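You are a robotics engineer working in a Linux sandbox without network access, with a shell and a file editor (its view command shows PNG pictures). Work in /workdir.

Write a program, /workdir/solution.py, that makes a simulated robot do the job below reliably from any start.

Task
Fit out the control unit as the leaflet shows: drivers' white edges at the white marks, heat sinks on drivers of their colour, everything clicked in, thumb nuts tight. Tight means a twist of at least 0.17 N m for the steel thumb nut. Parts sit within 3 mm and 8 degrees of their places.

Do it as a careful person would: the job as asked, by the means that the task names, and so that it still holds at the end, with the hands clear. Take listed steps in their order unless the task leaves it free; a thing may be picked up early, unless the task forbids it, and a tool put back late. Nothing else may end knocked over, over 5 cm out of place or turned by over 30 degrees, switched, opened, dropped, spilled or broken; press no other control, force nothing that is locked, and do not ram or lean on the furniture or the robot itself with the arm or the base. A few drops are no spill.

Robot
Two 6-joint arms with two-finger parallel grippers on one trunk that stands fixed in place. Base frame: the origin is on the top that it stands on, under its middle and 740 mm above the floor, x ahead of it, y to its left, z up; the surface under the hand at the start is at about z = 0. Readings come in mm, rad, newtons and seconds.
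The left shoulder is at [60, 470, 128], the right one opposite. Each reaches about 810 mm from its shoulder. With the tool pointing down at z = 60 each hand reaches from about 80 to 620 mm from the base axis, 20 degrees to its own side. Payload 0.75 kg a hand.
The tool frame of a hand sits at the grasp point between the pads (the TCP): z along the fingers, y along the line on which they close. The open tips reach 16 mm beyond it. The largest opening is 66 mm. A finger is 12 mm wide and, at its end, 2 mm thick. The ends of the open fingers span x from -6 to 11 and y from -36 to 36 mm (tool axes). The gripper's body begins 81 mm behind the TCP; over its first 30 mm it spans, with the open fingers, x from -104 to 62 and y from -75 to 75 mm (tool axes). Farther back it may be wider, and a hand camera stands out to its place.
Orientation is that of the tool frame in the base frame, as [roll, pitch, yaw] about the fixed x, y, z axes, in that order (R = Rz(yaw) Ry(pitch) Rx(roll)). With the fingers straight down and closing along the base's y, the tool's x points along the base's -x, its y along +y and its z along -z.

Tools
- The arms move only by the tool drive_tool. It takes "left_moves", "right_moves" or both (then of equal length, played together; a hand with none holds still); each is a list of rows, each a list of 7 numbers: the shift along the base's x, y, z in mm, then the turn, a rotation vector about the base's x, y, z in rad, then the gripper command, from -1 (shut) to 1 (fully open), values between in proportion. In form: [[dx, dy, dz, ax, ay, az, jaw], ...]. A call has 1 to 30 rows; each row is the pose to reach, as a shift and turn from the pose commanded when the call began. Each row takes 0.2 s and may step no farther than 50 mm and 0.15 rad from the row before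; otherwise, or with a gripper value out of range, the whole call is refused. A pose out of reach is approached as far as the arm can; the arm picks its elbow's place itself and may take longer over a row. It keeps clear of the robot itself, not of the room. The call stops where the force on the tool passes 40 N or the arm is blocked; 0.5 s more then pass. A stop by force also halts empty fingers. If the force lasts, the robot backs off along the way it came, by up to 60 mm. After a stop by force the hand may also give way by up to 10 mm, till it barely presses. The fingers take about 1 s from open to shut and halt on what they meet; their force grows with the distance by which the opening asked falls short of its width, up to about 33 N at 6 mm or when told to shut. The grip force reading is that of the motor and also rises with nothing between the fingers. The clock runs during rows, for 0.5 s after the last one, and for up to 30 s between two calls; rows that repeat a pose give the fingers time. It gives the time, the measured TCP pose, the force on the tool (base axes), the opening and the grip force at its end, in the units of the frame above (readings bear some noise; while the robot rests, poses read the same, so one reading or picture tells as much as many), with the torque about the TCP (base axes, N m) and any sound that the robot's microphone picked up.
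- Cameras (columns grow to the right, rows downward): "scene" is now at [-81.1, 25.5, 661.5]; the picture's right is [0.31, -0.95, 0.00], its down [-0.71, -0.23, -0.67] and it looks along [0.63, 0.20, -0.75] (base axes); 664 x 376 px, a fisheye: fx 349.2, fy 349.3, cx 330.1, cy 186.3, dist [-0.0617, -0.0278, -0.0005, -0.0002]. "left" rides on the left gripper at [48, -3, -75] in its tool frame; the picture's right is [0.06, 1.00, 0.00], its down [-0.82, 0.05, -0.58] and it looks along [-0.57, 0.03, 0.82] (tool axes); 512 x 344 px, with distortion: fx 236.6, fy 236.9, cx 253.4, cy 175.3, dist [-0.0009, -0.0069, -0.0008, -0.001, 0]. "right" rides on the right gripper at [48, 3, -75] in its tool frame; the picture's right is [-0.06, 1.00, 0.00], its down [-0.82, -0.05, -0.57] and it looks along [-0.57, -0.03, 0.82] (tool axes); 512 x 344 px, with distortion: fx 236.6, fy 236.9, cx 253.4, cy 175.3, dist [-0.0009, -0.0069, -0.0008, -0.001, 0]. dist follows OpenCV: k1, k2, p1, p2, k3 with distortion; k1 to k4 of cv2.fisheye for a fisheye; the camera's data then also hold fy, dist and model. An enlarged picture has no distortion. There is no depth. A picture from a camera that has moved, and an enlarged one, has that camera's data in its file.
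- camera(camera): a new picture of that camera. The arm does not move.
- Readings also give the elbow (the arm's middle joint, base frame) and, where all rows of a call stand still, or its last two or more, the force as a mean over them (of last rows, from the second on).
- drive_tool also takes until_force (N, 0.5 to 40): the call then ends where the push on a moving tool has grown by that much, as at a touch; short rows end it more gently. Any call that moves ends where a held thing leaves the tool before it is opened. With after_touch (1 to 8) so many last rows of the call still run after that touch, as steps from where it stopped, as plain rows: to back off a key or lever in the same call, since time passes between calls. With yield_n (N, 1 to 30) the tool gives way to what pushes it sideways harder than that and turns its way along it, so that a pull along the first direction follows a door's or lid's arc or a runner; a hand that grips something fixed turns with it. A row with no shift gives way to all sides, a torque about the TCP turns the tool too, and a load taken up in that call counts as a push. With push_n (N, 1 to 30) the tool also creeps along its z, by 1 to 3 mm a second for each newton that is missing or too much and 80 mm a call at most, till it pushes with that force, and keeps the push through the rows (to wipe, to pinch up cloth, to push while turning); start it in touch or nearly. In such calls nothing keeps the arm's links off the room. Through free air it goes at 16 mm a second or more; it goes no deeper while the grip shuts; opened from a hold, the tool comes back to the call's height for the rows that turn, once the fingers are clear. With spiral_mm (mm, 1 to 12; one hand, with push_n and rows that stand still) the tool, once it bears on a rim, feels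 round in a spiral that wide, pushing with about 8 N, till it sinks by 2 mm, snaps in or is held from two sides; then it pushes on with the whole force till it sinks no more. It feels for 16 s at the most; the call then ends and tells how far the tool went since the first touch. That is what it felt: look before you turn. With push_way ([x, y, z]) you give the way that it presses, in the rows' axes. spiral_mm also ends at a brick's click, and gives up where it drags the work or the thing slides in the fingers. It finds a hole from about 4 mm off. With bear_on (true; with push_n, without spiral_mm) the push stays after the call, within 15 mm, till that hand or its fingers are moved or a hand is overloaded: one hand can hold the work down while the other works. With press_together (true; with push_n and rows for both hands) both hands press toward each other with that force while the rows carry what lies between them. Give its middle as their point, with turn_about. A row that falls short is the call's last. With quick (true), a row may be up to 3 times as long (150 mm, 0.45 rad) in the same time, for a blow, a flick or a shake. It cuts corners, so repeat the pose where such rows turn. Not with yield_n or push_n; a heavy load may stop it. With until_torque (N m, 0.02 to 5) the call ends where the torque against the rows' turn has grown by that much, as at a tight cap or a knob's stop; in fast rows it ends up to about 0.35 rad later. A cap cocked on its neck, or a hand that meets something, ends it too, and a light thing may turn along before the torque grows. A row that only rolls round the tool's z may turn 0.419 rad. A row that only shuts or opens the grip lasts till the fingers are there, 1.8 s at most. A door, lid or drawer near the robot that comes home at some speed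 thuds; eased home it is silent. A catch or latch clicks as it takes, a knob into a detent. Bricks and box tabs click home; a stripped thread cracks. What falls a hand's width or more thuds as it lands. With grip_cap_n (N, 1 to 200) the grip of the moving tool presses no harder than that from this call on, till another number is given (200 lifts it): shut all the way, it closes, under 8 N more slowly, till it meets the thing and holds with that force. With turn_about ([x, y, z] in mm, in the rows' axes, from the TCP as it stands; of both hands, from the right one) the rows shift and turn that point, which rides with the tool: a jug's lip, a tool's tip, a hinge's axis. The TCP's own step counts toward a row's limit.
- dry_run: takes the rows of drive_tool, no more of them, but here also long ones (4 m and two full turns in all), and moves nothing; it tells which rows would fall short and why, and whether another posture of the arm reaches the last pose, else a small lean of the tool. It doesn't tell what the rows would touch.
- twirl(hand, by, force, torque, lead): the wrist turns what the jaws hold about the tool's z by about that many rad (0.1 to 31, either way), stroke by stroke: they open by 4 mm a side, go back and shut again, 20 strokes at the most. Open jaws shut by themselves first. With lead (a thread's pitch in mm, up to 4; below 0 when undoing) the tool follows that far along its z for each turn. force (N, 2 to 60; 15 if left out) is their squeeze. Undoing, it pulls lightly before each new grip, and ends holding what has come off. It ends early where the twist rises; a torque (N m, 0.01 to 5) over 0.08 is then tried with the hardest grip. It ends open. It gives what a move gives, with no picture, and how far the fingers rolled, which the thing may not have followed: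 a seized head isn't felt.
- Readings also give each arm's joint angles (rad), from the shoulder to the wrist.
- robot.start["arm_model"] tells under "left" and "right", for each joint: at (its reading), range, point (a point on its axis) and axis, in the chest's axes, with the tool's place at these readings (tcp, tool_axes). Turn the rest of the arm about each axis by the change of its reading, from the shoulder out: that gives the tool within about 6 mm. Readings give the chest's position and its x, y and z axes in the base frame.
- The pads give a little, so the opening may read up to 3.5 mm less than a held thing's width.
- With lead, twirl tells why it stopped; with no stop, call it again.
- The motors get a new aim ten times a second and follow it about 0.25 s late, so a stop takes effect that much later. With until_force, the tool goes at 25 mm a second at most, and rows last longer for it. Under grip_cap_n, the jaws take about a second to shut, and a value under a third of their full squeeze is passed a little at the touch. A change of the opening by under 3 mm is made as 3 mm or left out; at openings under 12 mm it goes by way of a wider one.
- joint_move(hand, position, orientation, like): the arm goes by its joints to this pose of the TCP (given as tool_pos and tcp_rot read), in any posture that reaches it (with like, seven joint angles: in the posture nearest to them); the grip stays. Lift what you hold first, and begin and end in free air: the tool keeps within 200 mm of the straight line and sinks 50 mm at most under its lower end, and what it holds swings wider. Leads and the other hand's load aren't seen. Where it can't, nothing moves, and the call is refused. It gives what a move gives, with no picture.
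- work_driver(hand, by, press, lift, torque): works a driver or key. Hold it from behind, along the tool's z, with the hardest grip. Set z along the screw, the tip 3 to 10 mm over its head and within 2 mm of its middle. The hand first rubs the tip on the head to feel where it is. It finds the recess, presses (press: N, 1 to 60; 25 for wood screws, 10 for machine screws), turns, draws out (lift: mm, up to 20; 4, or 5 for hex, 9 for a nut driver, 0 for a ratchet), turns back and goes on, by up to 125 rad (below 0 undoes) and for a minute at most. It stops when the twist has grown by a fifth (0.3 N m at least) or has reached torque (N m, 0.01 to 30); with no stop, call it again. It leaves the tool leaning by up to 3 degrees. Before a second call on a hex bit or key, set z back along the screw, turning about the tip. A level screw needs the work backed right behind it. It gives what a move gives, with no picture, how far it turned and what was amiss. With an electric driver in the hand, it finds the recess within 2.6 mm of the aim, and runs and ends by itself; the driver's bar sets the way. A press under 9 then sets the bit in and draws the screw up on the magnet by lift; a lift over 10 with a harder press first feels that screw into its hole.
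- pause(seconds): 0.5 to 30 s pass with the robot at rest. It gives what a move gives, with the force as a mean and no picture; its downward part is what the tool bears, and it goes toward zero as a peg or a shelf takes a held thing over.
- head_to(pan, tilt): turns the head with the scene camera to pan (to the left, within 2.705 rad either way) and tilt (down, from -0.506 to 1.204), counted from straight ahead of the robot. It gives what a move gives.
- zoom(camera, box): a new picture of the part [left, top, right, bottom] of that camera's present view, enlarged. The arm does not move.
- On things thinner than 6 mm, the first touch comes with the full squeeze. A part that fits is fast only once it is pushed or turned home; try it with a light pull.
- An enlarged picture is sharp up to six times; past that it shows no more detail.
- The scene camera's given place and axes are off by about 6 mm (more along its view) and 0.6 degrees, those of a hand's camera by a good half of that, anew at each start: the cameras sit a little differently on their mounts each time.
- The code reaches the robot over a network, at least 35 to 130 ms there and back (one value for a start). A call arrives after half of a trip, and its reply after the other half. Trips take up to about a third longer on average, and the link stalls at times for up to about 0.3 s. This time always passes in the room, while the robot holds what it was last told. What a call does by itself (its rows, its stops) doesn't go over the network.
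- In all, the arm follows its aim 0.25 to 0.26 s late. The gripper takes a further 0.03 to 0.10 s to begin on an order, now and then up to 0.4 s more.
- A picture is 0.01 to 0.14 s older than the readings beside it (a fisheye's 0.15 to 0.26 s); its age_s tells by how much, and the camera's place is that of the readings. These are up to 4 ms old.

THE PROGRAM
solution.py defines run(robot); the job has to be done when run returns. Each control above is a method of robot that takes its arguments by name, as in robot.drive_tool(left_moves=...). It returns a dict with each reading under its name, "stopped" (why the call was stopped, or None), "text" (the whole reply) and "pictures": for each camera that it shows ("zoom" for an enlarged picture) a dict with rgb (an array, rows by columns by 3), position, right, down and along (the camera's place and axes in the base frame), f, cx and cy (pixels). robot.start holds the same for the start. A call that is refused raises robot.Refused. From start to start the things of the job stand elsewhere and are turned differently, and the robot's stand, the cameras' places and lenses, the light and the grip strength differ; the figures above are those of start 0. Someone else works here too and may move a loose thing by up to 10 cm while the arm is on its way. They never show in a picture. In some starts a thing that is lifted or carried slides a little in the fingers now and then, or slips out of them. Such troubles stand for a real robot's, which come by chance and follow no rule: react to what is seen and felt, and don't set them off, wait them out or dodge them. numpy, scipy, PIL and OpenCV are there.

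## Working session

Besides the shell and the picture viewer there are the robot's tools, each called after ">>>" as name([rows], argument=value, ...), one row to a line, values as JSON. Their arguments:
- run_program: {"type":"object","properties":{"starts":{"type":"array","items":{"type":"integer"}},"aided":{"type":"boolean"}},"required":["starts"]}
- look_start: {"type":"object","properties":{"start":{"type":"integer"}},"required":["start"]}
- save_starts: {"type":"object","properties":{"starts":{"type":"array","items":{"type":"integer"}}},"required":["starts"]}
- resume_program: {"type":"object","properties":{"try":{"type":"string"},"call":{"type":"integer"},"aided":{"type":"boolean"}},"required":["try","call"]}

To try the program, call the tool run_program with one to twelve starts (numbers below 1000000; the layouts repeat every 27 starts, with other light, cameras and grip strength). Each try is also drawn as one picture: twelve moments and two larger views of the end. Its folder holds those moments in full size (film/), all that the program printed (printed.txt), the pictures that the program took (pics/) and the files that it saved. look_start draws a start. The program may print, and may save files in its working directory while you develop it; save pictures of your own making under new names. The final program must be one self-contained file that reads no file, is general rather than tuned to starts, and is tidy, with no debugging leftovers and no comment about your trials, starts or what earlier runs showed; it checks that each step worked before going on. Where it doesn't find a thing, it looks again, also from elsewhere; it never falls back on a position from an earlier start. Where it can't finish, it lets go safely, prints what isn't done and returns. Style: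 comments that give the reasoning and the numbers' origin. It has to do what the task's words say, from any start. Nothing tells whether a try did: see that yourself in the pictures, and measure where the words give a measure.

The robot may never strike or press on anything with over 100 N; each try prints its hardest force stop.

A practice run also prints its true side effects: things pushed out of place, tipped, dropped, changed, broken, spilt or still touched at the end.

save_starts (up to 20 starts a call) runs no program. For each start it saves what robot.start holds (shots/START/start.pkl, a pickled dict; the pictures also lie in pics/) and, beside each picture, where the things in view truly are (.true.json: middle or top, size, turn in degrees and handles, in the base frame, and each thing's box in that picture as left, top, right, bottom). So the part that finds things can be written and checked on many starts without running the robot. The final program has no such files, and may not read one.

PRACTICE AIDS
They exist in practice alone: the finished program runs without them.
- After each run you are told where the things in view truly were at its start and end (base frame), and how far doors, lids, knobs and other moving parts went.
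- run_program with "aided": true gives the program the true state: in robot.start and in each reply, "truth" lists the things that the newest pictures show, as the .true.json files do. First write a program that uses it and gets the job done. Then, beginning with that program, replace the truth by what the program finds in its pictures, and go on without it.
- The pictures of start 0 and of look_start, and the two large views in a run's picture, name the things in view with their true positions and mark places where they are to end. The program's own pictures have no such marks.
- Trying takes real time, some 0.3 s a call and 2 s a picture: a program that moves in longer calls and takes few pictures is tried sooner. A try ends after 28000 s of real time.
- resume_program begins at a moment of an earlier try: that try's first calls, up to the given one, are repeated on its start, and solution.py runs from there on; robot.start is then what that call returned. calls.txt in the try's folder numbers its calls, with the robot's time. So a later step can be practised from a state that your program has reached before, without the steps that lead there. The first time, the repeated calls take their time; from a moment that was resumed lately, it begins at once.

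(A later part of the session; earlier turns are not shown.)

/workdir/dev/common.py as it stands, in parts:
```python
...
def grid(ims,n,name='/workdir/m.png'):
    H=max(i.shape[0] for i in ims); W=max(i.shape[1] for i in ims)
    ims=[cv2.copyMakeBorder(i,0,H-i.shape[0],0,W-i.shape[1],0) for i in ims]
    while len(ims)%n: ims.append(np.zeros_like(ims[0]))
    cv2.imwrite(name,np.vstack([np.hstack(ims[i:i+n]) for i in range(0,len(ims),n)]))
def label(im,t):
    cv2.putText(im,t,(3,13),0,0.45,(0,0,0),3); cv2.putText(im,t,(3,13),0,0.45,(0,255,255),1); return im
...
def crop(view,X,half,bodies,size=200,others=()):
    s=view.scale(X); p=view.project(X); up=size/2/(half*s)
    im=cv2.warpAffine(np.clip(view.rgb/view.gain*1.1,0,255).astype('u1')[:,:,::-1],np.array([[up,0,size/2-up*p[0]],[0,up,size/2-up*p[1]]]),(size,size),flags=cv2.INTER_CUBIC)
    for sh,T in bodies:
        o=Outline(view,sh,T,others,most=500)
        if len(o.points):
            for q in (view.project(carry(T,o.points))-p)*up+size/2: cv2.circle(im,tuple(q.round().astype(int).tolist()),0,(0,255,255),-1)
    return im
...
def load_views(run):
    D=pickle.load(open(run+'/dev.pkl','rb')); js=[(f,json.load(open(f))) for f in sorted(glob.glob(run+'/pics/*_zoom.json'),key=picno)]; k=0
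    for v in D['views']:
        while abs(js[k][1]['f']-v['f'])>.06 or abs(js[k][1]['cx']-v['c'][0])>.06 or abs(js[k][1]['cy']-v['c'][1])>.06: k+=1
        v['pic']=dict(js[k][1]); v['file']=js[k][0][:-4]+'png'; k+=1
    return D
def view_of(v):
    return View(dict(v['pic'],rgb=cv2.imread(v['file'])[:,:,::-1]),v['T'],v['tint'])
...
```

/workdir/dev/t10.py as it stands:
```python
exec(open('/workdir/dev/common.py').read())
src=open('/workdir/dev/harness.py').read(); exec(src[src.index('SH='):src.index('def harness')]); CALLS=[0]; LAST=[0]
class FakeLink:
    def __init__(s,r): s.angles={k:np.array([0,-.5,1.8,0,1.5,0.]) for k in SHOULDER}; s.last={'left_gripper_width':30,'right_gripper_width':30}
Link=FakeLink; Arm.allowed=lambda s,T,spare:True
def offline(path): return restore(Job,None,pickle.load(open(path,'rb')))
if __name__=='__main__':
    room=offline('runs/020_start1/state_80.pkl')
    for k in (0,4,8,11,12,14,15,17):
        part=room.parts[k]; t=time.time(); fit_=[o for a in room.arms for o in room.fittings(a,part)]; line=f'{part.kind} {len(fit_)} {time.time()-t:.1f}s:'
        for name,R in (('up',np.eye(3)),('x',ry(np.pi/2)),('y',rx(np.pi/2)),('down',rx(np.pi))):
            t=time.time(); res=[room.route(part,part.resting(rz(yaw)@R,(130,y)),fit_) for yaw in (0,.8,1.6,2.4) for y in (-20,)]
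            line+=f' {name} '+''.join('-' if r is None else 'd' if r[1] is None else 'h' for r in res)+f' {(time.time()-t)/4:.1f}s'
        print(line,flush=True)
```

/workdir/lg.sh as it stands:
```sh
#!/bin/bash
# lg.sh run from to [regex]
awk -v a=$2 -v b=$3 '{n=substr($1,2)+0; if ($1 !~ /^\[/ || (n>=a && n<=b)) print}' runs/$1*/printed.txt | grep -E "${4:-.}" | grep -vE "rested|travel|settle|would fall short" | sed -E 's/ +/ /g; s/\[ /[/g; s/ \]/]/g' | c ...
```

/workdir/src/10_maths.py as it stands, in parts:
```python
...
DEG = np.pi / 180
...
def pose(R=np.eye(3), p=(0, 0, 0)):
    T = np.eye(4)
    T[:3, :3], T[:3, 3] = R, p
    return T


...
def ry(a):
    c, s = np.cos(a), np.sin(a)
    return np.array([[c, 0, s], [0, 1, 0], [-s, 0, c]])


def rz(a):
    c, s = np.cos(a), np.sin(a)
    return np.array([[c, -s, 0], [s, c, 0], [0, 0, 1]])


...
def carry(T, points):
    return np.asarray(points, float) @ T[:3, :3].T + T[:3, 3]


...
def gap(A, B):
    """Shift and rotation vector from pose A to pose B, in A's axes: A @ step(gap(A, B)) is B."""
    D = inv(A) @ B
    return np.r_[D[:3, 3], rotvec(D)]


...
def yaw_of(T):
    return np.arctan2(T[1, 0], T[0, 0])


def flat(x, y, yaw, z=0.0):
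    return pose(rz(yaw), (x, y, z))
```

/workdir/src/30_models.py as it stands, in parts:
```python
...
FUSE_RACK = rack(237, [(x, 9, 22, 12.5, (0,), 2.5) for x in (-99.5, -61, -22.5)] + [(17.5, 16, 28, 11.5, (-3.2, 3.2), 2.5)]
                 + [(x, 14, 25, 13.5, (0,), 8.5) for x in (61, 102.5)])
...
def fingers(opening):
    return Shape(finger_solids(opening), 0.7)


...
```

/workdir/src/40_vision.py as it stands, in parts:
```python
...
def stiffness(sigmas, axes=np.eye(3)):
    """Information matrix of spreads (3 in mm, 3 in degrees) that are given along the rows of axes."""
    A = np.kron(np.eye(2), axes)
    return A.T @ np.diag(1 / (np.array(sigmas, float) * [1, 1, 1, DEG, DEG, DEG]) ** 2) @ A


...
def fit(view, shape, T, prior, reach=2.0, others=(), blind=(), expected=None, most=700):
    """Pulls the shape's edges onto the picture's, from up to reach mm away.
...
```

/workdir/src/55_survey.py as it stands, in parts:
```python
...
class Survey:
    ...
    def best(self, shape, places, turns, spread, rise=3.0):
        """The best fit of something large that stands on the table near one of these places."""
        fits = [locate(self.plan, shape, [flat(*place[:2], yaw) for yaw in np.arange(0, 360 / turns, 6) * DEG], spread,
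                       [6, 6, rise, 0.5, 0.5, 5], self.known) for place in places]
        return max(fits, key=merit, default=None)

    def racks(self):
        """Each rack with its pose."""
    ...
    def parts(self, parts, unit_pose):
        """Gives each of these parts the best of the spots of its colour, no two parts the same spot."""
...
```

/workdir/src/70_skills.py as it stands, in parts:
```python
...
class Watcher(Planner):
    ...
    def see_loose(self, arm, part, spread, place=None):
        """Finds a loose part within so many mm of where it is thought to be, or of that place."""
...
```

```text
truly, at the end (base frame, mm): control unit middle [371.0, 148.0, 47.0], turned -14.0 degrees; fan bridge middle [567.0, 499.0, 7.0], turned 53.0 degrees; red motor driver middle [64.0, 341.0, 7.0], turned 102.0 degrees; green motor driver middle [182.0, 536.0, 7.0], turned 114.0 degrees; blue motor driver middle [131.0, 299.0, 7.0], turned -99.0 degrees; purple motor driver middle [277.0, 460.0, 9.0], turned 99.0 degrees; red heat sink middle [455.0, 365.0, 7.0], turned 64.0 degrees; blue heat sink middle [333.0, 448.0, 7.0], turned 173.0 degrees; purple heat sink middle [410.0, 406.0, 7.0], turned 2.0 degrees; red blade fuse middle [143.0, 70.0, 3.0], turned 94.0 degrees; blue blade fuse middle [361.0, -16.0, 3.0], turned -150.0 degrees; yellow blade fuse middle [410.0, -125.0, 3.0], turned 92.0 degrees; relay middle [171.0, -15.0, 7.0], turned -102.0 degrees; green terminal block middle [338.0, -137.0, 6.0], turned 61.0 degrees; orange terminal block middle [422.0, -36.0, 6.0], turned 44.0 degrees; steel thumb nut middle [384.0, -171.0, 7.0], turned 163.0 degrees
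.56 0.84 0.78] [ 1.24  1.04 -0.39 -0.1   0.3  -0.   -0.03 -0.19 -0.19  0.03 -1.85  1.87 -0.33 -0.06  0.72 -0.08 -0.09  0.01]
[79]   travel left 1 15 30
[82] CHECKPOINT set up
[83]   travel left 1 25 30
[88] VIEW left (200, np.float64(590.0), 0)
[88]   travel left 1 12 30
[91] VIEW left (270, np.float64(380.0), 0)
[91]   travel left 1 9 30
[94] VIEW left (440, np.float64(330.0), 0)
[94]   travel left 1 17 30
[97] VIEW left (470, np.float64(90.0), 0)
[97]   travel left 1 17 30
[100] VIEW left (190, np.float64(130.0), 0)
[100]   travel left 1 17 30
[102]   travel right 1 25 30
[106] VIEW right (200, np.float64(-590.0), 0)
[106]   travel right 1 12 30
[109] VIEW right (270, np.float64(-380.0), 0)
[109]   travel right 1 9 30
[112] VIEW right (440, np.float64(-330.0), 0)
[112]   travel right 1 12 30
[115] VIEW right (470, np.float64(-90.0), 0)
[115]   travel right 1 15 30
[118] VIEW right (190, np.float64(-130.0), 0)
[118]   travel right 1 16 30



                                                                                                                                                                                                                                                                                                                                                                                                                                                                                                                                                                                                                                                                                                                                                                                                                                                                                                                                                                                                                                                                                                                                                                                                                                                                                                                                                                                                                                                                                                   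                                                         
[119] END real 178.43 cpu 24.99 sim 219.7

start 30: the program ran to its end; ended at 214 s after 116 calls; force stops 0; side effects: none; picture: runs/057_start30/film.png
truly, at the start (base frame, mm): control unit middle [419.0, 78.0, 47.0], turned 86.0 degrees; fan bridge middle [196.0, 92.0, 7.0], turned -61.0 degrees; red motor driver middle [197.0, 335.0, 8.0], turned 112.0 degrees; green motor driver middle [313.0, 525.0, 7.0], turned -36.0 degrees; blue motor driver middle [263.0, 308.0, 9.0], turned 164.0 degrees; purple motor driver middle [213.0, 394.0, 12.0], turned -74.0 degrees; red heat sink middle [410.0, 286.0, 7.0], turned 162.0 degrees; green heat sink middle [295.0, 205.0, 7.0], turned -88.0 degrees; blue heat sink middle [452.0, 341.0, 7.0], turned -117.0 degrees; purple heat sink middle [314.0, 269.0, 7.0], turned -92.0 degrees; red blade fuse middle [191.0, -113.0, 3.0], turned 172.0 degrees; blue blade fuse middle [189.0, -247.0, 3.0], turned 137.0 degrees; yellow blade fuse middle [399.0, -137.0, 3.0], turned 37.0 degrees; relay middle [345.0, -141.0, 7.0], turned 171.0 degrees; green terminal block middle [115.0, -80.0, 6.0], turned -128.0 degrees; orange terminal block middle [241.0, -154.0, 6.0], turned -179.0 degrees
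truly, at the end (base frame, mm): control unit middle [419.0, 78.0, 47.0], turned 86.0 degrees; fan bridge middle [196.0, 92.0, 7.0], turned -61.0 degrees; red motor driver middle [197.0, 335.0, 8.0], turned 112.0 degrees; green motor driver middle [313.0, 525.0, 7.0], turned -36.0 degrees; blue motor driver middle [263.0, 308.0, 9.0], turned 164.0 degrees; purple motor driver middle [213.0, 394.0, 12.0], turned -74.0 degrees; red heat sink middle [410.0, 286.0, 7.0], turned 162.0 degrees; green heat sink middle [295.0, 205.0, 7.0], turned -88.0 degrees; blue heat sink middle [452.0, 341.0, 7.0], turned -117.0 degrees; purple heat sink middle [314.0, 269.0, 7.0], turned -92.0 degrees; red blade fuse middle [191.0, -113.0, 3.0], turned 172.0 degrees; blue blade fuse middle [189.0, -247.0, 3.0], turned 137.0 degrees; yellow blade fuse middle [399.0, -137.0, 3.0], turned 37.0 degrees; relay middle [345.0, -141.0, 7.0], turned 171.0 degrees; green terminal block middle [115.0, -80.0, 6.0], turned -128.0 degrees; orange terminal block middle [241.0, -154.0, 6.0], turned -179.0 degrees
 [-0.02  0.11 -0.12 -0.    0.    0.  ]
[78]   calibrate [0.78 0.34 0.58 0.74 0.5  0.73] [-3.39 -3.03 -1.41 -0.21  0.31  0.02  0.11 -0.16 -0.38 -0.82 -0.1   2.93 -0.2  -0.16  0.56 -0.12  0.02  0.01]
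[78]   travel left 1 18 30
[81] CHECKPOINT set up
[82]   travel left 1 26 30
[87] VIEW left (200, np.float64(590.0), 0)
[87]   travel left 1 12 30
[90] VIEW left (270, np.float64(380.0), 0)
[90]   travel left 1 9 30
[93] VIEW left (440, np.float64(330.0), 0)
[93]   travel left 1 14 30
[96] VIEW left (190, np.float64(130.0), 0)
[96]   travel left 1 16 30
[98]   travel right 1 24 30
[102] VIEW right (200, np.float64(-590.0), 0)
[102]   travel right 1 13 30
[106] VIEW right (270, np.float64(-380.0), 0)
[106]   travel right 1 11 30
[109] VIEW right (440, np.float64(-330.0), 0)
[109]   travel right 1 13 30
[112] VIEW right (470, np.float64(-90.0), 0)
[112]   travel right 1 15 30
[115] VIEW right (190, np.float64(-130.0), 0)
[115]   travel right 1 16 30



                                                                                                                                                                                                                                                                                                                                                                                                                                                                                                                                                                                                                                                                                                                                                                                                                                                                                                                                                                                                                                                                                                                                                                                                                                                                                                                                                                                                                                                                                                                                                            
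[116] END real 178.0 cpu 24.0 sim 213.7

start 31: the program ran to its end; ended at 214 s after 117 calls; force stops 0; side effects: none; picture: runs/057_start31/film.png
truly, at the start (base frame, mm): control unit middle [359.0, 49.0, 47.0], turned -89.0 degrees; fan bridge middle [442.0, 309.0, 7.0], turned 73.0 degrees; red motor driver middle [239.0, 243.0, 11.0], turned 54.0 degrees; green motor driver middle [71.0, 272.0, 7.0], turned 160.0 degrees; blue motor driver middle [224.0, 102.0, 7.0], turned -70.0 degrees; purple motor driver middle [166.0, 344.0, 7.0], turned 41.0 degrees; red heat sink middle [348.0, 349.0, 7.0], turned 18.0 degrees; green heat sink middle [459.0, 82.0, 7.0], turned -143.0 degrees; blue heat sink middle [286.0, 411.0, 7.0], turned -99.0 degrees; purple heat sink middle [321.0, 271.0, 7.0], turned 148.0 degrees; red blade fuse middle [150.0, -112.0, 4.0], turned -3.0 degrees; blue blade fuse middle [308.0, -359.0, 3.0], turned 66.0 degrees; yellow blade fuse middle [384.0, -271.0, 3.0], turned -109.0 degrees; relay middle [208.0, -304.0, 7.0], turned -161.0 degrees; green terminal block middle [269.0, -215.0, 6.0], turned 166.0 degrees; orange terminal block middle [415.0, -106.0, 6.0], turned -107.0 degrees
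truly, at the end (base frame, mm): control unit middle [359.0, 49.0, 47.0], turned -89.0 degrees; fan bridge middle [442.0, 309.0, 7.0], turned 73.0 degrees; red motor driver middle [239.0, 243.0, 11.0], turned 54.0 degrees; green motor driver middle [71.0, 272.0, 7.0], turned 160.0 degrees; blue motor driver middle [224.0, 102.0, 7.0], turned -70.0 degrees; purple motor driver middle [166.0, 344.0, 7.0], turned 41.0 degrees; red heat sink middle [348.0, 349.0, 7.0], turned 18.0 degrees; green heat sink middle [459.0, 82.0, 7.0], turned -143.0 degrees; blue heat sink middle [286.0, 411.0, 7.0], turned -99.0 degrees; purple heat sink middle [321.0, 271.0, 7.0], turned 148.0 degrees; red blade fuse middle [150.0, -112.0, 4.0], turned -3.0 degrees; blue blade fuse middle [308.0, -359.0, 3.0], turned 66.0 degrees; yellow blade fuse middle [384.0, -271.0, 3.0], turned -109.0 degrees; relay middle [208.0, -304.0, 7.0], turned -161.0 degrees; green terminal block middle [269.0, -215.0, 6.0], turned 166.0 degrees; orange terminal block middle [415.0, -106.0, 6.0], turned -107.0 degrees
 0.9  0.85 0.48] [ 1.71 -4.03 -0.52  0.15 -0.15  0.03  0.21  0.01 -0.1   0.11 -0.15  0.61 -0.2   0.09  0.65  0.04 -0.01  0.  ]
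[77]   travel left 1 19 30
[80] CHECKPOINT set up
[81]   travel left 1 24 30
[86] VIEW left (200, np.float64(590.0), 0)
[86]   travel left 1 12 30
[89] VIEW left (270, np.float64(380.0), 0)
[89]   travel left 1 9 30
[92] VIEW left (440, np.float64(330.0), 0)
[92]   travel left 1 11 30
[95] VIEW left (470, np.float64(90.0), 0)
[95]   travel left 1 13 30
[98] VIEW left (190, np.float64(130.0), 0)
[98]   travel left 1 16 30
[100]   travel right 1 23 30
[104] VIEW right (200, np.float64(-590.0), 0)
[104]   travel right 1 12 30
[107] VIEW right (270, np.float64(-380.0), 0)
[107]   travel right 1 9 30
[110] VIEW right (440, np.float64(-330.0), 0)
[110]   travel right 1 12 30
[113] VIEW right (470, np.float64(-90.0), 0)
[113]   travel right 1 14 30
[116] VIEW right (190, np.float64(-130.0), 0)
[116]   travel right 1 16 30



                                                                                                                                                                                                                                                                                                                                                                                                                                                                                                                                                                                                                                                                                                                                                                                                                                                                                                                                                                                                                                                                                                                                                                                                                                                                                                                                                                                                                                                                                                                                                            
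[117] END real 184.15 cpu 25.94 sim 213.8

start 32: the program ran to its end; ended at 213 s after 117 calls; force stops 0; side effects: none; picture: runs/057_start32/film.png
truly, at the start (base frame, mm): control unit middle [336.0, 94.0, 47.0], turned -91.0 degrees; fan bridge middle [459.0, 385.0, 7.0], turned -95.0 degrees; red motor driver middle [226.0, 267.0, 7.0], turned -163.0 degrees; green motor driver middle [200.0, 322.0, 7.0], turned 93.0 degrees; blue motor driver middle [192.0, 127.0, 7.0], turned -135.0 degrees; purple motor driver middle [146.0, 365.0, 7.0], turned 47.0 degrees; red heat sink middle [395.0, 276.0, 7.0], turned -70.0 degrees; green heat sink middle [354.0, 232.0, 7.0], turned 40.0 degrees; red blade fuse middle [428.0, -140.0, 3.0], turned 62.0 degrees; blue blade fuse middle [481.0, -21.0, 3.0], turned 119.0 degrees; yellow blade fuse middle [359.0, -188.0, 3.0], turned -68.0 degrees; relay middle [194.0, 35.0, 7.0], turned -75.0 degrees; green terminal block middle [339.0, -83.0, 6.0], turned 55.0 degrees; orange terminal block middle [147.0, -13.0, 6.0], turned 94.0 degrees; steel thumb nut middle [424.0, -75.0, 7.0], turned 110.0 degrees; steel thumb nut middle [336.0, -254.0, 7.0], turned -6.0 degrees
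truly, at the end (base frame, mm): control unit middle [336.0, 94.0, 47.0], turned -91.0 degrees; fan bridge middle [459.0, 385.0, 7.0], turned -95.0 degrees; red motor driver middle [226.0, 267.0, 7.0], turned -163.0 degrees; green motor driver middle [200.0, 322.0, 7.0], turned 93.0 degrees; blue motor driver middle [192.0, 127.0, 7.0], turned -135.0 degrees; purple motor driver middle [146.0, 365.0, 7.0], turned 47.0 degrees; red heat sink middle [395.0, 276.0, 7.0], turned -70.0 degrees; green heat sink middle [354.0, 232.0, 7.0], turned 40.0 degrees; blue heat sink middle [234.0, 498.0, 7.0], turned -60.0 degrees; red blade fuse middle [428.0, -140.0, 3.0], turned 62.0 degrees; blue blade fuse middle [481.0, -21.0, 3.0], turned 119.0 degrees; yellow blade fuse middle [359.0, -188.0, 3.0], turned -68.0 degrees; relay middle [194.0, 35.0, 7.0], turned -75.0 degrees; green terminal block middle [339.0, -83.0, 6.0], turned 55.0 degrees; orange terminal block middle [147.0, -13.0, 6.0], turned 94.0 degrees; steel thumb nut middle [424.0, -75.0, 7.0], turned 110.0 degrees
1.   0.79 0.52] [ 5.14  3.25 -0.06 -0.2  -0.2   0.06  0.39  0.14 -0.03 -3.48  0.13 -0.84 -0.16 -0.01  0.87 -0.11  0.02 -0.  ]
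[78]   travel left 1 16 30
[80] CHECKPOINT set up
[81]   travel left 1 23 30
[86] VIEW left (200, np.float64(590.0), 0)
[86]   travel left 1 12 30
[89] VIEW left (270, np.float64(380.0), 0)
[89]   travel left 1 11 30
[92] VIEW left (440, np.float64(330.0), 0)
[92]   travel left 1 12 30
[95] VIEW left (470, np.float64(90.0), 0)
[95]   travel left 1 13 30
[98] VIEW left (190, np.float64(130.0), 0)
[98]   travel left 1 17 30
[100]   travel right 1 21 30
[104] VIEW right (200, np.float64(-590.0), 0)
[104]   travel right 1 14 30
[107] VIEW right (270, np.float64(-380.0), 0)
[107]   travel right 1 8 30
[110] VIEW right (440, np.float64(-330.0), 0)
[110]   travel right 1 14 30
[113] VIEW right (470, np.float64(-90.0), 0)
[113]   travel right 1 14 30
[116] VIEW right (190, np.float64(-130.0), 0)
[116]   travel right 1 16 30



                                                                                                                                                                                                                                                                                                                                                                                                                                                                                                                                                                                                                                                                                                                                                                                                                                                                                                                                                                                                                                                                                                                                                                                                                                                                                                                                                                                                                                                                                                                                                            
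[117] END real 179.06 cpu 25.22 sim 212.7

start 33: the program ran to its end; ended at 212 s after 117 calls; force stops 0; side effects: none; picture: runs/057_start33/film.png
truly, at the start (base frame, mm): control unit middle [284.0, 132.0, 47.0], turned 47.0 degrees; fan bridge middle [489.0, 511.0, 7.0], turned 26.0 degrees; red motor driver middle [202.0, 360.0, 12.0], turned -84.0 degrees; green motor driver middle [195.0, 569.0, 7.0], turned -124.0 degrees; blue motor driver middle [200.0, 285.0, 8.0], turned 64.0 degrees; purple motor driver middle [197.0, 407.0, 12.0], turned -84.0 degrees; red heat sink middle [278.0, 459.0, 7.0], turned 171.0 degrees; green heat sink middle [291.0, 284.0, 7.0], turned 176.0 degrees; blue heat sink middle [339.0, 516.0, 7.0], turned -103.0 degrees; purple heat sink middle [360.0, 286.0, 7.0], turned -179.0 degrees; red blade fuse middle [426.0, -37.0, 3.0], turned 167.0 degrees; blue blade fuse middle [403.0, -185.0, 3.0], turned -4.0 degrees; yellow blade fuse middle [441.0, 121.0, 3.0], turned -68.0 degrees; relay middle [422.0, -97.0, 7.0], turned 121.0 degrees; green terminal block middle [80.0, -222.0, 6.0], turned 28.0 degrees; orange terminal block middle [334.0, -163.0, 6.0], turned 7.0 degrees
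truly, at the end (base frame, mm): control unit middle [284.0, 132.0, 47.0], turned 47.0 degrees; fan bridge middle [489.0, 511.0, 7.0], turned 26.0 degrees; red motor driver middle [202.0, 360.0, 12.0], turned -84.0 degrees; green motor driver middle [195.0, 569.0, 7.0], turned -124.0 degrees; blue motor driver middle [200.0, 285.0, 8.0], turned 64.0 degrees; purple motor driver middle [197.0, 407.0, 12.0], turned -84.0 degrees; red heat sink middle [278.0, 459.0, 7.0], turned 171.0 degrees; green heat sink middle [291.0, 284.0, 7.0], turned 176.0 degrees; blue heat sink middle [339.0, 516.0, 7.0], turned -103.0 degrees; purple heat sink middle [360.0, 286.0, 7.0], turned -179.0 degrees; red blade fuse middle [426.0, -37.0, 3.0], turned 167.0 degrees; blue blade fuse middle [403.0, -185.0, 3.0], turned -4.0 degrees; yellow blade fuse middle [441.0, 121.0, 3.0], turned -68.0 degrees; relay middle [422.0, -97.0, 7.0], turned 121.0 degrees; green terminal block middle [80.0, -222.0, 6.0], turned 28.0 degrees; orange terminal block middle [334.0, -163.0, 6.0], turned 7.0 degrees
3 0.96 1.13 1.01] [ 6.55  2.53  1.33 -0.24 -0.18  0.2   1.23 -0.1   0.43 -5.26 -0.49 -2.77 -0.05 -0.21  0.35 -0.09 -0.11 -0.01]
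[78]   travel left 1 14 30
[80] CHECKPOINT set up
[81]   travel left 1 22 30
[86] VIEW left (200, np.float64(590.0), 0)
[86]   travel left 1 12 30
[89] VIEW left (270, np.float64(380.0), 0)
[89]   travel left 1 8 30
[92] VIEW left (440, np.float64(330.0), 0)
[92]   travel left 1 14 30
[95] VIEW left (470, np.float64(90.0), 0)
[95]   travel left 1 14 30
[98] VIEW left (190, np.float64(130.0), 0)
[98]   travel left 1 17 30
[100]   travel right 1 26 30
[104] VIEW right (200, np.float64(-590.0), 0)
[104]   travel right 1 12 30
[107] VIEW right (270, np.float64(-380.0), 0)
[107]   travel right 1 9 30
[110] VIEW right (440, np.float64(-330.0), 0)
[110]   travel right 1 12 30
[113] VIEW right (470, np.float64(-90.0), 0)
[113]   travel right 1 14 30
[116] VIEW right (190, np.float64(-130.0), 0)
[116]   travel right 1 16 30



                                                                                                                                                                                                                                                                                                                                                                                                                                                                                                                                                                                                                                                                                                                                                                                                                                                                                                                                                                                                                                                                                                                                                                                                                                                                                                                                                                                                                                                                                                                                                            
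[117] END real 178.76 cpu 25.5 sim 212.1

start 34: the program ran to its end; ended at 213 s after 119 calls; force stops 0; side effects: none; picture: runs/057_start34/film.png
truly, at the start (base frame, mm): control unit middle [357.0, 108.0, 47.0], turned -95.0 degrees; fan bridge middle [518.0, 441.0, 7.0], turned 41.0 degrees; red motor driver middle [283.0, 318.0, 12.0], turned -94.0 degrees; green motor driver middle [381.0, 435.0, 7.0], turned -114.0 degrees; blue motor driver middle [256.0, 250.0, 8.0], turned -115.0 degrees; purple motor driver middle [217.0, 335.0, 7.0], turned 174.0 degrees; red heat sink middle [425.0, 289.0, 7.0], turned -77.0 degrees; green heat sink middle [383.0, 266.0, 7.0], turned -112.0 degrees; blue heat sink middle [303.0, 495.0, 7.0], turned -73.0 degrees; purple heat sink middle [395.0, 342.0, 7.0], turned 120.0 degrees; red blade fuse middle [449.0, -42.0, 3.0], turned -86.0 degrees; blue blade fuse middle [461.0, 15.0, 3.0], turned 157.0 degrees; yellow blade fuse middle [174.0, 52.0, 3.0], turned 89.0 degrees; relay middle [362.0, -38.0, 7.0], turned -105.0 degrees; green terminal block middle [160.0, -340.0, 6.0], turned -48.0 degrees; orange terminal block middle [130.0, -121.0, 6.0], turned 175.0 degrees
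truly, at the end (base frame, mm): control unit middle [357.0, 108.0, 47.0], turned -95.0 degrees; fan bridge middle [518.0, 441.0, 7.0], turned 41.0 degrees; red motor driver middle [283.0, 318.0, 12.0], turned -94.0 degrees; green motor driver middle [381.0, 435.0, 7.0], turned -114.0 degrees; blue motor driver middle [256.0, 250.0, 8.0], turned -115.0 degrees; purple motor driver middle [217.0, 335.0, 7.0], turned 174.0 degrees; red heat sink middle [425.0, 289.0, 7.0], turned -77.0 degrees; green heat sink middle [383.0, 266.0, 7.0], turned -112.0 degrees; blue heat sink middle [303.0, 495.0, 7.0], turned -73.0 degrees; purple heat sink middle [395.0, 342.0, 7.0], turned 120.0 degrees; red blade fuse middle [449.0, -42.0, 3.0], turned -86.0 degrees; blue blade fuse middle [461.0, 15.0, 3.0], turned 157.0 degrees; yellow blade fuse middle [174.0, 52.0, 3.0], turned 89.0 degrees; relay middle [362.0, -38.0, 7.0], turned -105.0 degrees; green terminal block middle [160.0, -340.0, 6.0], turned -48.0 degrees; orange terminal block middle [130.0, -121.0, 6.0], turned 175.0 degrees
64 0.53 0.46] [-8.97 -1.79  0.22  0.02 -0.5  -0.03 -0.21  0.13  0.54  0.21 -2.19 -0.48  0.08 -0.06  0.35 -0.01  0.   -0.  ]
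[79]   travel left 1 17 30
[82] CHECKPOINT set up
[83]   travel left 1 23 30
[88] VIEW left (200, np.float64(590.0), 0)
[88]   travel left 1 16 30
[91] VIEW left (270, np.float64(380.0), 0)
[91]   travel left 1 10 30
[94] VIEW left (440, np.float64(330.0), 0)
[94]   travel left 1 12 30
[97] VIEW left (470, np.float64(90.0), 0)
[97]   travel left 1 13 30
[100] VIEW left (190, np.float64(130.0), 0)
[100]   travel left 1 16 30
[102]   travel right 1 25 30
[106] VIEW right (200, np.float64(-590.0), 0)
[106]   travel right 1 14 30
[109] VIEW right (270, np.float64(-380.0), 0)
[109]   travel right 1 8 30
[112] VIEW right (440, np.float64(-330.0), 0)
[112]   travel right 1 14 30
[115] VIEW right (470, np.float64(-90.0), 0)
[115]   travel right 1 15 30
[118] VIEW right (190, np.float64(-130.0), 0)
[118]   travel right 1 16 30



                                                                                                                                                                                                                                                                                                                                                                                                                                                                                                                                                                                                                                                                                                                                                                                                                                                                                                                                                                                                                                                                                                                                                                                                                                                                                                                                                                                                                                                                                                                                                            
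[119] END real 175.93 cpu 23.95 sim 212.9

start 35: the program ran to its end; ended at 221 s after 119 calls; force stops 0; side effects: none; picture: runs/057_start35/film.png
truly, at the start (base frame, mm): control unit middle [269.0, 150.0, 47.0], turned -90.0 degrees; fan bridge middle [432.0, 444.0, 7.0], turned -60.0 degrees; red motor driver middle [27.0, 269.0, 7.0], turned 147.0 degrees; blue motor driver middle [241.0, 362.0, 10.0], turned -28.0 degrees; purple motor driver middle [194.0, 433.0, 9.0], turned 101.0 degrees; red heat sink middle [333.0, 461.0, 7.0], turned 90.0 degrees; green heat sink middle [316.0, 351.0, 7.0], turned -105.0 degrees; blue heat sink middle [310.0, 546.0, 7.0], turned 95.0 degrees; purple heat sink middle [265.0, 317.0, 7.0], turned -109.0 degrees; red blade fuse middle [164.0, 179.0, 3.0], turned -4.0 degrees; relay middle [58.0, -258.0, 7.0], turned 162.0 degrees; green terminal block middle [303.0, -175.0, 6.0], turned -180.0 degrees; orange terminal block middle [408.0, 126.0, 6.0], turned 132.0 degrees; steel thumb nut middle [330.0, -36.0, 7.0], turned 72.0 degrees; steel thumb nut middle [268.0, -278.0, 7.0], turned 172.0 degrees; square fan middle [417.0, 203.0, 8.0], turned -46.0 degrees
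truly, at the end (base frame, mm): control unit middle [269.0, 150.0, 47.0], turned -90.0 degrees; fan bridge middle [432.0, 444.0, 7.0], turned -60.0 degrees; red motor driver middle [27.0, 269.0, 7.0], turned 147.0 degrees; blue motor driver middle [241.0, 362.0, 10.0], turned -28.0 degrees; purple motor driver middle [194.0, 433.0, 9.0], turned 101.0 degrees; red heat sink middle [333.0, 461.0, 7.0], turned 90.0 degrees; green heat sink middle [316.0, 351.0, 7.0], turned -105.0 degrees; blue heat sink middle [310.0, 546.0, 7.0], turned 95.0 degrees; purple heat sink middle [265.0, 317.0, 7.0], turned -109.0 degrees; red blade fuse middle [164.0, 179.0, 3.0], turned -4.0 degrees; blue blade fuse middle [281.0, 0.0, 3.0], turned 112.0 degrees; yellow blade fuse middle [329.0, -84.0, 3.0], turned -172.0 degrees; relay middle [58.0, -258.0, 7.0], turned 162.0 degrees; green terminal block middle [303.0, -175.0, 6.0], turned -180.0 degrees; orange terminal block middle [408.0, 126.0, 6.0], turned 132.0 degrees; steel thumb nut middle [330.0, -36.0, 7.0], turned 72.0 degrees
.1   -7.6   -0.15   0.23   0.92  -0.15  -0.92  -0.87  -0.16   3.13  -1.06   0.73  -0.1   -0.02   0.37  -0.03   0.08   0.  ]
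[80]   travel left 1 18 30
[82] CHECKPOINT set up
[83]   travel left 1 23 30
[88] VIEW left (200, np.float64(590.0), 0)
[88]   travel left 1 16 30
[91] VIEW left (270, np.float64(380.0), 0)
[91]   travel left 1 10 30
[94] VIEW left (440, np.float64(330.0), 0)
[94]   travel left 1 12 30
[97] VIEW left (470, np.float64(90.0), 0)
[97]   travel left 1 13 30
[100] VIEW left (190, np.float64(130.0), 0)
[100]   travel left 1 16 30
[102]   travel right 1 26 30
[106] VIEW right (200, np.float64(-590.0), 0)
[106]   travel right 1 14 30
[109] VIEW right (270, np.float64(-380.0), 0)
[109]   travel right 1 9 30
[112] VIEW right (440, np.float64(-330.0), 0)
[112]   travel right 1 12 30
[115] VIEW right (470, np.float64(-90.0), 0)
[115]   travel right 1 14 30
[118] VIEW right (190, np.float64(-130.0), 0)
[118]   travel right 1 16 30



                                                                                                                                                                                                                                                                                                                                                                                                                                                                                                                                                                                                                                                                                                                                                                                                                                                                                                                                                                                                                                                                                                                                                                                                                                                                                                                                                                                                                                                                                                                                                            
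[119] END real 175.05 cpu 24.96 sim 221.4

start 36: the program ran to its end; ended at 209 s after 117 calls; force stops 0; side effects: none; picture: runs/057_start36/film.png
truly, at the start (base frame, mm): control unit middle [311.0, 29.0, 47.0], turned -98.0 degrees; fan bridge middle [442.0, 291.0, 7.0], turned 82.0 degrees; red motor driver middle [216.0, 221.0, 7.0], turned 86.0 degrees; green motor driver middle [190.0, 398.0, 7.0], turned -17.0 degrees; blue motor driver middle [305.0, 180.0, 7.0], turned -61.0 degrees; purple motor driver middle [297.0, 291.0, 8.0], turned -36.0 degrees; red heat sink middle [350.0, 328.0, 7.0], turned -110.0 degrees; green heat sink middle [443.0, 99.0, 7.0], turned -98.0 degrees; blue heat sink middle [343.0, 474.0, 7.0], turned 67.0 degrees; purple heat sink middle [367.0, 178.0, 7.0], turned -107.0 degrees; red blade fuse middle [495.0, 109.0, 3.0], turned 169.0 degrees; yellow blade fuse middle [143.0, 17.0, 3.0], turned 27.0 degrees; relay middle [488.0, -66.0, 7.0], turned 22.0 degrees; green terminal block middle [158.0, -77.0, 6.0], turned 132.0 degrees; orange terminal block middle [415.0, -139.0, 6.0], turned 34.0 degrees; steel thumb nut middle [326.0, -160.0, 7.0], turned -115.0 degrees
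truly, at the end (base frame, mm): control unit middle [311.0, 29.0, 47.0], turned -98.0 degrees; fan bridge middle [442.0, 291.0, 7.0], turned 82.0 degrees; red motor driver middle [216.0, 221.0, 7.0], turned 86.0 degrees; green motor driver middle [190.0, 398.0, 7.0], turned -17.0 degrees; blue motor driver middle [305.0, 180.0, 7.0], turned -61.0 degrees; purple motor driver middle [297.0, 291.0, 8.0], turned -36.0 degrees; red heat sink middle [350.0, 328.0, 7.0], turned -110.0 degrees; green heat sink middle [443.0, 99.0, 7.0], turned -98.0 degrees; blue heat sink middle [343.0, 474.0, 7.0], turned 67.0 degrees; purple heat sink middle [367.0, 178.0, 7.0], turned -107.0 degrees; red blade fuse middle [495.0, 109.0, 3.0], turned 169.0 degrees; blue blade fuse middle [249.0, -450.0, 3.0], turned 73.0 degrees; yellow blade fuse middle [143.0, 17.0, 3.0], turned 27.0 degrees; relay middle [488.0, -66.0, 7.0], turned 22.0 degrees; green terminal block middle [158.0, -77.0, 6.0], turned 132.0 degrees; orange terminal block middle [415.0, -139.0, 6.0], turned 34.0 degrees
0.54 1.05 0.47] [-6.04  9.89 -0.92 -0.15  0.17  0.1   0.62  0.14 -0.63  0.25  0.95  1.96  0.02 -0.13  0.77 -0.07 -0.07  0.01]
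[77]   travel left 1 23 30
[80] CHECKPOINT set up
[81]   travel left 1 22 30
[86] VIEW left (200, np.float64(590.0), 0)
[86]   travel left 1 12 30
[89] VIEW left (270, np.float64(380.0), 0)
[89]   travel left 1 10 30
[92] VIEW left (440, np.float64(330.0), 0)
[92]   travel left 1 11 30
[95] VIEW left (470, np.float64(90.0), 0)
[95]   travel left 1 14 30
[98] VIEW left (190, np.float64(130.0), 0)
[98]   travel left 1 17 30
[100]   travel right 1 25 30
[104] VIEW right (200, np.float64(-590.0), 0)
[104]   travel right 1 15 30
[107] VIEW right (270, np.float64(-380.0), 0)
[107]   travel right 1 8 30
[110] VIEW right (440, np.float64(-330.0), 0)
[110]   travel right 1 14 30
[113] VIEW right (470, np.float64(-90.0), 0)
[113]   travel right 1 14 30
[116] VIEW right (190, np.float64(-130.0), 0)
[116]   travel right 1 16 30



                                                                                                                                                                                                                                                                                                                                                                                                                                                                                                                                                                                                                                                                                                                                                                                                                                                                                                                                                                                                                                                                                                                                                                                                                                                                                                                                                                                                                                                                                                                                                            
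[117] END real 176.58 cpu 24.35 sim 209.0
```

```bash
cd /workdir && W=150 ./lg.sh 056_start1 720 1190 '^\[' | grep -E "PLAN|see |TROUBLE" | awk '$6>0.42 || $2!="see"' | head -14; cat > dev/t25.py <<'EOF'
# crops of hand views: run:call:x,y,z[:half]
exec(open('/workdir/dev/common.py').read())
ims=[]; C={}
for a in sys.argv[1:]:
    run,call,X,*h=a.split(':'); D=C[run]=C.get(run) or load_views('/workdir/runs/'+run)
    v=[v for v in D['views'] if v['call']==int(call)][-1]
    ims.append(label(crop(view_of(v),np.array(eval(X),float),float(h[0]) if h else 30,[],300),a[:22]))
grid(ims,4)
EOF
python3 - <<'EOF'
import pickle
A=pickle.load(open('/workdir/runs/057_start28/truth.pkl','rb'))
print([t for c,T in A for t in T if t['name']=='relay'][0])
EOF
```

```text
[778] see white relay 300 0.44 0.14 [297.75 82.33 50.49] moved [-10.82 36.74 0.29] tilt 2.48
[795] see white relay 300 0.47 0.25 [222.24 -303.51 20.06] moved [-77.76 -3.51 12.06] tilt 27.85
[795] PLAN white relay 3 right 0 1.92 2.88 right 1.92 2.77
[800] TROUBLE the white relay is not where it was
[842] see white relay 24 0.45 0.13 [213.45 -301.72 9.07] moved [-10.92 -79.16 1.07] tilt 15.92
[908] see white relay 300 0.43 0.16 [229.29 -123.57 22.15] moved [-70.71 26.43 14.15] tilt 28.83
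[986] see white relay 24 0.43 0.01 [221.91 316.51 4.88] moved [-78.09 16.51 -3.12] tilt 6.43
[1036] TROUBLE the white relay is nowhere to be seen
[1064] see white relay 300 0.45 0.17 [215.62 -285.37 13.82] moved [-5.13 -58.92 5.82] tilt 12.95
[1072] see white relay 300 0.45 0.14 [226.09 -122.44 19.13] moved [-1.26 24.28 11.13] tilt 41.93
[1118] see white relay 300 0.46 0.21 [216.95 -301.78 9.73] moved [66.95 -1.78 1.73] tilt 25.56
[1118] PLAN white relay 2 right 1 21.92 22.57 right 21.92 22.92
[1122] TROUBLE the white relay is not where it was
[1164] see white relay 300 0.46 0.22 [217.11 -282.3 7.89] moved [-7.26 -59.73 -0.11] tilt 7.79
{'name': 'relay', 'centre': [217.0, -302.0, 15.0], 'size': [14.0, 28.0, 30.0], 'yaw': -95.0, 'tilt': 57, 'foot_top_z': [0.0, 30.0]}
```

```bash
cd /workdir && rm -f m.png; python3 dev/t25.py 056_start1:795:220,-302,15:40 056_start1:800:220,-302,15:40 056_start1:842:217,-302,15:40 056_start1:1122:217,-302,15:40 056_start8:912:282,-14,3:22 056_start8:915:282,-14,3:22 056_start7:329:346,72,50 056_start7:440:346,72,50; sed -n 41,99p src/30_models.py
```

```text
    return solids


def sink_solids(colour):
    return [box(14, 14, (0, 3.6), colour)] + [box(14, about(y, 2.4), (3, 13), colour) for y in (-5.8, 0, 5.8)]


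def fuse_solids(colour):
    return [box(4, 18, (0, 11), colour, 0.6), box(5, 19, (10.4, 12.4), colour, 0.3)] + [
        box(0.6, about(side * 4.7, 5.3), (-6.6, 0), 'brass') for side in SIDES]


def relay_solids(colour):
    return [box(14, 28, (0, 24), colour, 0.8)] + [box(about(side * 3.2, 0.6), about((k - 1.5) * 5.85, 2.6), (-5.8, 0), 'brass')
                                                   for side in SIDES for k in range(4)]


def block_solids(colour):
    return [box(12, 22, (0, 15), colour, 0.8), box(7, 18, (-7.8, 1), colour, 0.5)] + [
        disc(0, y, 3, (14, 15.05), 'white', 8, decal=True) for y in (-7.5, -2.5, 2.5, 7.5)]


def bridge_solids(colour):
    solids, top = [], (BRIDGE_TOP - 1, BRIDGE_TOP + 0.02)
    for s in SIDES:
        solids += [box((s * 28, s * 106), 26, (0, BRIDGE_TOP), colour), disc(s * POST_X, 0, 6.8, top, 'hole', 16, decal=True)]
        for t in SIDES:
            solids += [box((s * 21.9, s * 24.8), (t * 13, t * 24.8), (top[0], 13), colour),
                       box((s * 13, s * 20.5), (t * 21.9, t * 24.8), (top[0], 13), colour)]
    # The plate in the middle, as wedges round its hole.
    ways = [np.array([np.cos(a), np.sin(a)]) for a in np.arange(17) * np.pi / 8]
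    for pair in zip(ways, ways[1:]):
        ring = [p for way in pair for p in (17.2 * way, way / np.abs(way).max() * [28, 25])]
        solids.append(Solid([(*p, z) for p in ring for z in (0, BRIDGE_TOP)], colour))
    return solids


def nut_solids(colour):
    """Its polished sides mirror the mat."""
    return [disc(0, 0, 23.2, (12, NUT_TOP + 0.02), colour, decal=True), disc(0, 0, 23.1, (4.5, 12.5), 'mat'),
            disc(0, 0, 13.5, (0, 5), 'mat', 12), disc(0, 0, 6.55, (12, NUT_TOP + 0.04), 'hole', 16, decal=True)]


def fan_solids(colour):
    return [box(40, 40, (0, 15), colour, 0.4), disc(0, 0, 17.3, (14, 15.02), 'white', decal=True)]


def rack(length, sockets):
    """The parts came in two racks. sockets: x, width, depth, height, and the middles and width of its slots."""
    solids = [box(length, 44.5, (0, 2.5), 'white')]
    for x, width, depth, top, slots, slot in sockets:
        solids += [box(about(x, width), depth, (1, top), 'white')]
        solids += [box(about(x + dx, slot), depth - 4, (top - 1, top + 0.02), 'case', decal=True) for dx in slots]
    return Shape(solids, 1.5)


UNIT = Shape(unit_solids(), 1.5)
RACK_SEATS = [shift(x, 0, 11) for x in (-72, -24, 24, 72)]
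DRIVER_RACK = rack(191, [(T[0, 3], 20, 24, 11, (-6.35, 6.35), 2) for T in RACK_SEATS])
```

View /workdir/m.png

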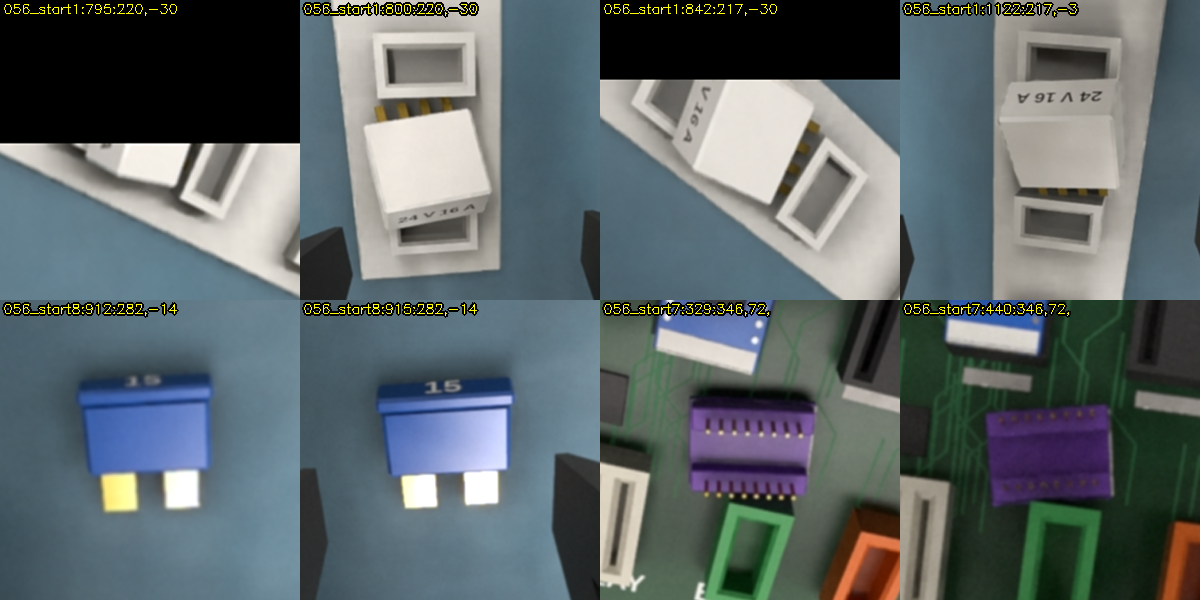

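```bash
cd /workdir && cat > dev/t26.py <<'EOF'
# replay see_loose: run:call:part:spread[:x,y,z]   (place given => part.T unknown)
exec(open('/workdir/dev/t10.py').read().split("if __name__")[0])
C={}
def setup(run,call):
    D=C[run]=C.get(run) or load_views('/workdir/runs/'+run)
    v=[v for v in D['views'] if v['call']==int(call)][-1]
    f=max((f for f in glob.glob(f'/workdir/runs/{run}/state_*.pkl') if int(f.split('_')[-1][:-4])<=int(call)),key=lambda f:int(f.split('_')[-1][:-4]))
    room=offline(f); room.unit=v['unit']; view=view_of(v)
    class A:
        def look(s,*a): return view
        def bodies(s): return [(fingers(round(v['opening']*2)/2),v['tool'])]
    return room,A(),view
if __name__=='__main__':
  ims=[]
  for a in sys.argv[1:]:
    run,call,k,spread,*X=a.split(':'); room,arm,view=setup(run,call); part=room.parts[int(k)]
    place=np.array(eval(X[0]),float) if X else None
    if X: part.T=None
    t=time.time(); print(a); ok=room.see_loose(arm,part,float(spread),place); print('   ->',ok,round(time.time()-t,1),'s')
    ims.append(label(crop(view,place if part.T is None else carry(part.T,part.shape.middle),32,[(part.shape,part.T)] if ok else [],300),a[:22]))
  grid(ims,4)
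EOF
cat > /tmp/r.py <<'EOF'
exec(open('/workdir/dev/t26.py').read().split("if __name__=='__main__':\n  ims")[0])
ims=[]
for call in (800,842,1122):
    room,arm,view=setup('056_start1',call); part=room.parts[11]; hand=arm.bodies()
    for sh,T in room.racks.items():
        if sh is FUSE_RACK:
            f=fit(view,sh,T,stiffness([6,6,1.5,.3,.3,2],T[:3,:3]),6,hand,hand); print('rack',f.score,f.count,gap(T,f.T)); room.racks[sh]=flat(*f.T[:2,3],yaw_of(f.T))
    known=list(room.racks.items()); best=[]
    for yaw in (-95,85):
      for s in (1,-1):
        for dx,dy in itertools.product((-4,0,4),repeat=2):
            R=rz(yaw*DEG)@ry(s*57*DEG); T=pose(R,np.array([217+dx,-302+dy,15])-R@part.shape.middle)
            best.append(fit(view,part.shape,T,stiffness([4,4,4,12,12,12]),3,known+hand,hand))
    f=max(best,key=lambda f:f.score); print(call,f.score,f.count,carry(f.T,part.shape.middle),np.arccos(f.T[2,2])/DEG, sorted([round(b.score,2) for b in best])[::-1][:10])
    ims.append(crop(view,np.array([217,-302,15.]),32,[(part.shape,f.T)],400,known))
grid(ims,3)
EOF
rm -f m.png; python3 /tmp/r.py
```

```text
rack 0.6643852906553983 250 [ 0.315 -3.036  4.367  0.003 -0.003 -0.001]
800 0.39977048236781343 675 [ 218.949 -296.373   18.55 ] 49.39066740718946 [np.float64(0.4), np.float64(0.4), np.float64(0.38), np.float64(0.38), np.float64(0.33), np.float64(0.33), np.float64(0.32), np.float64(0.32), np.float64(0.3), np.float64(0.3)]
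rack 0.5864425126569005 615 [ 3.026 -3.343  3.607  0.001  0.002 -0.   ]
842 0.5108094357227376 469 [ 214.595 -303.294   16.027] 56.33977180330202 [np.float64(0.51), np.float64(0.51), np.float64(0.29), np.float64(0.29), np.float64(0.29), np.float64(0.29), np.float64(0.28), np.float64(0.28), np.float64(0.28), np.float64(0.28)]
rack 0.6242057328879413 343 [-0.476 -3.415  4.949  0.003 -0.002 -0.001]
1122 0.40920822662515804 719 [ 217.261 -303.865   17.2  ] 64.49202395029924 [np.float64(0.41), np.float64(0.41), np.float64(0.38), np.float64(0.38), np.float64(0.3), np.float64(0.3), np.float64(0.24), np.float64(0.24), np.float64(0.22), np.float64(0.22)]
```

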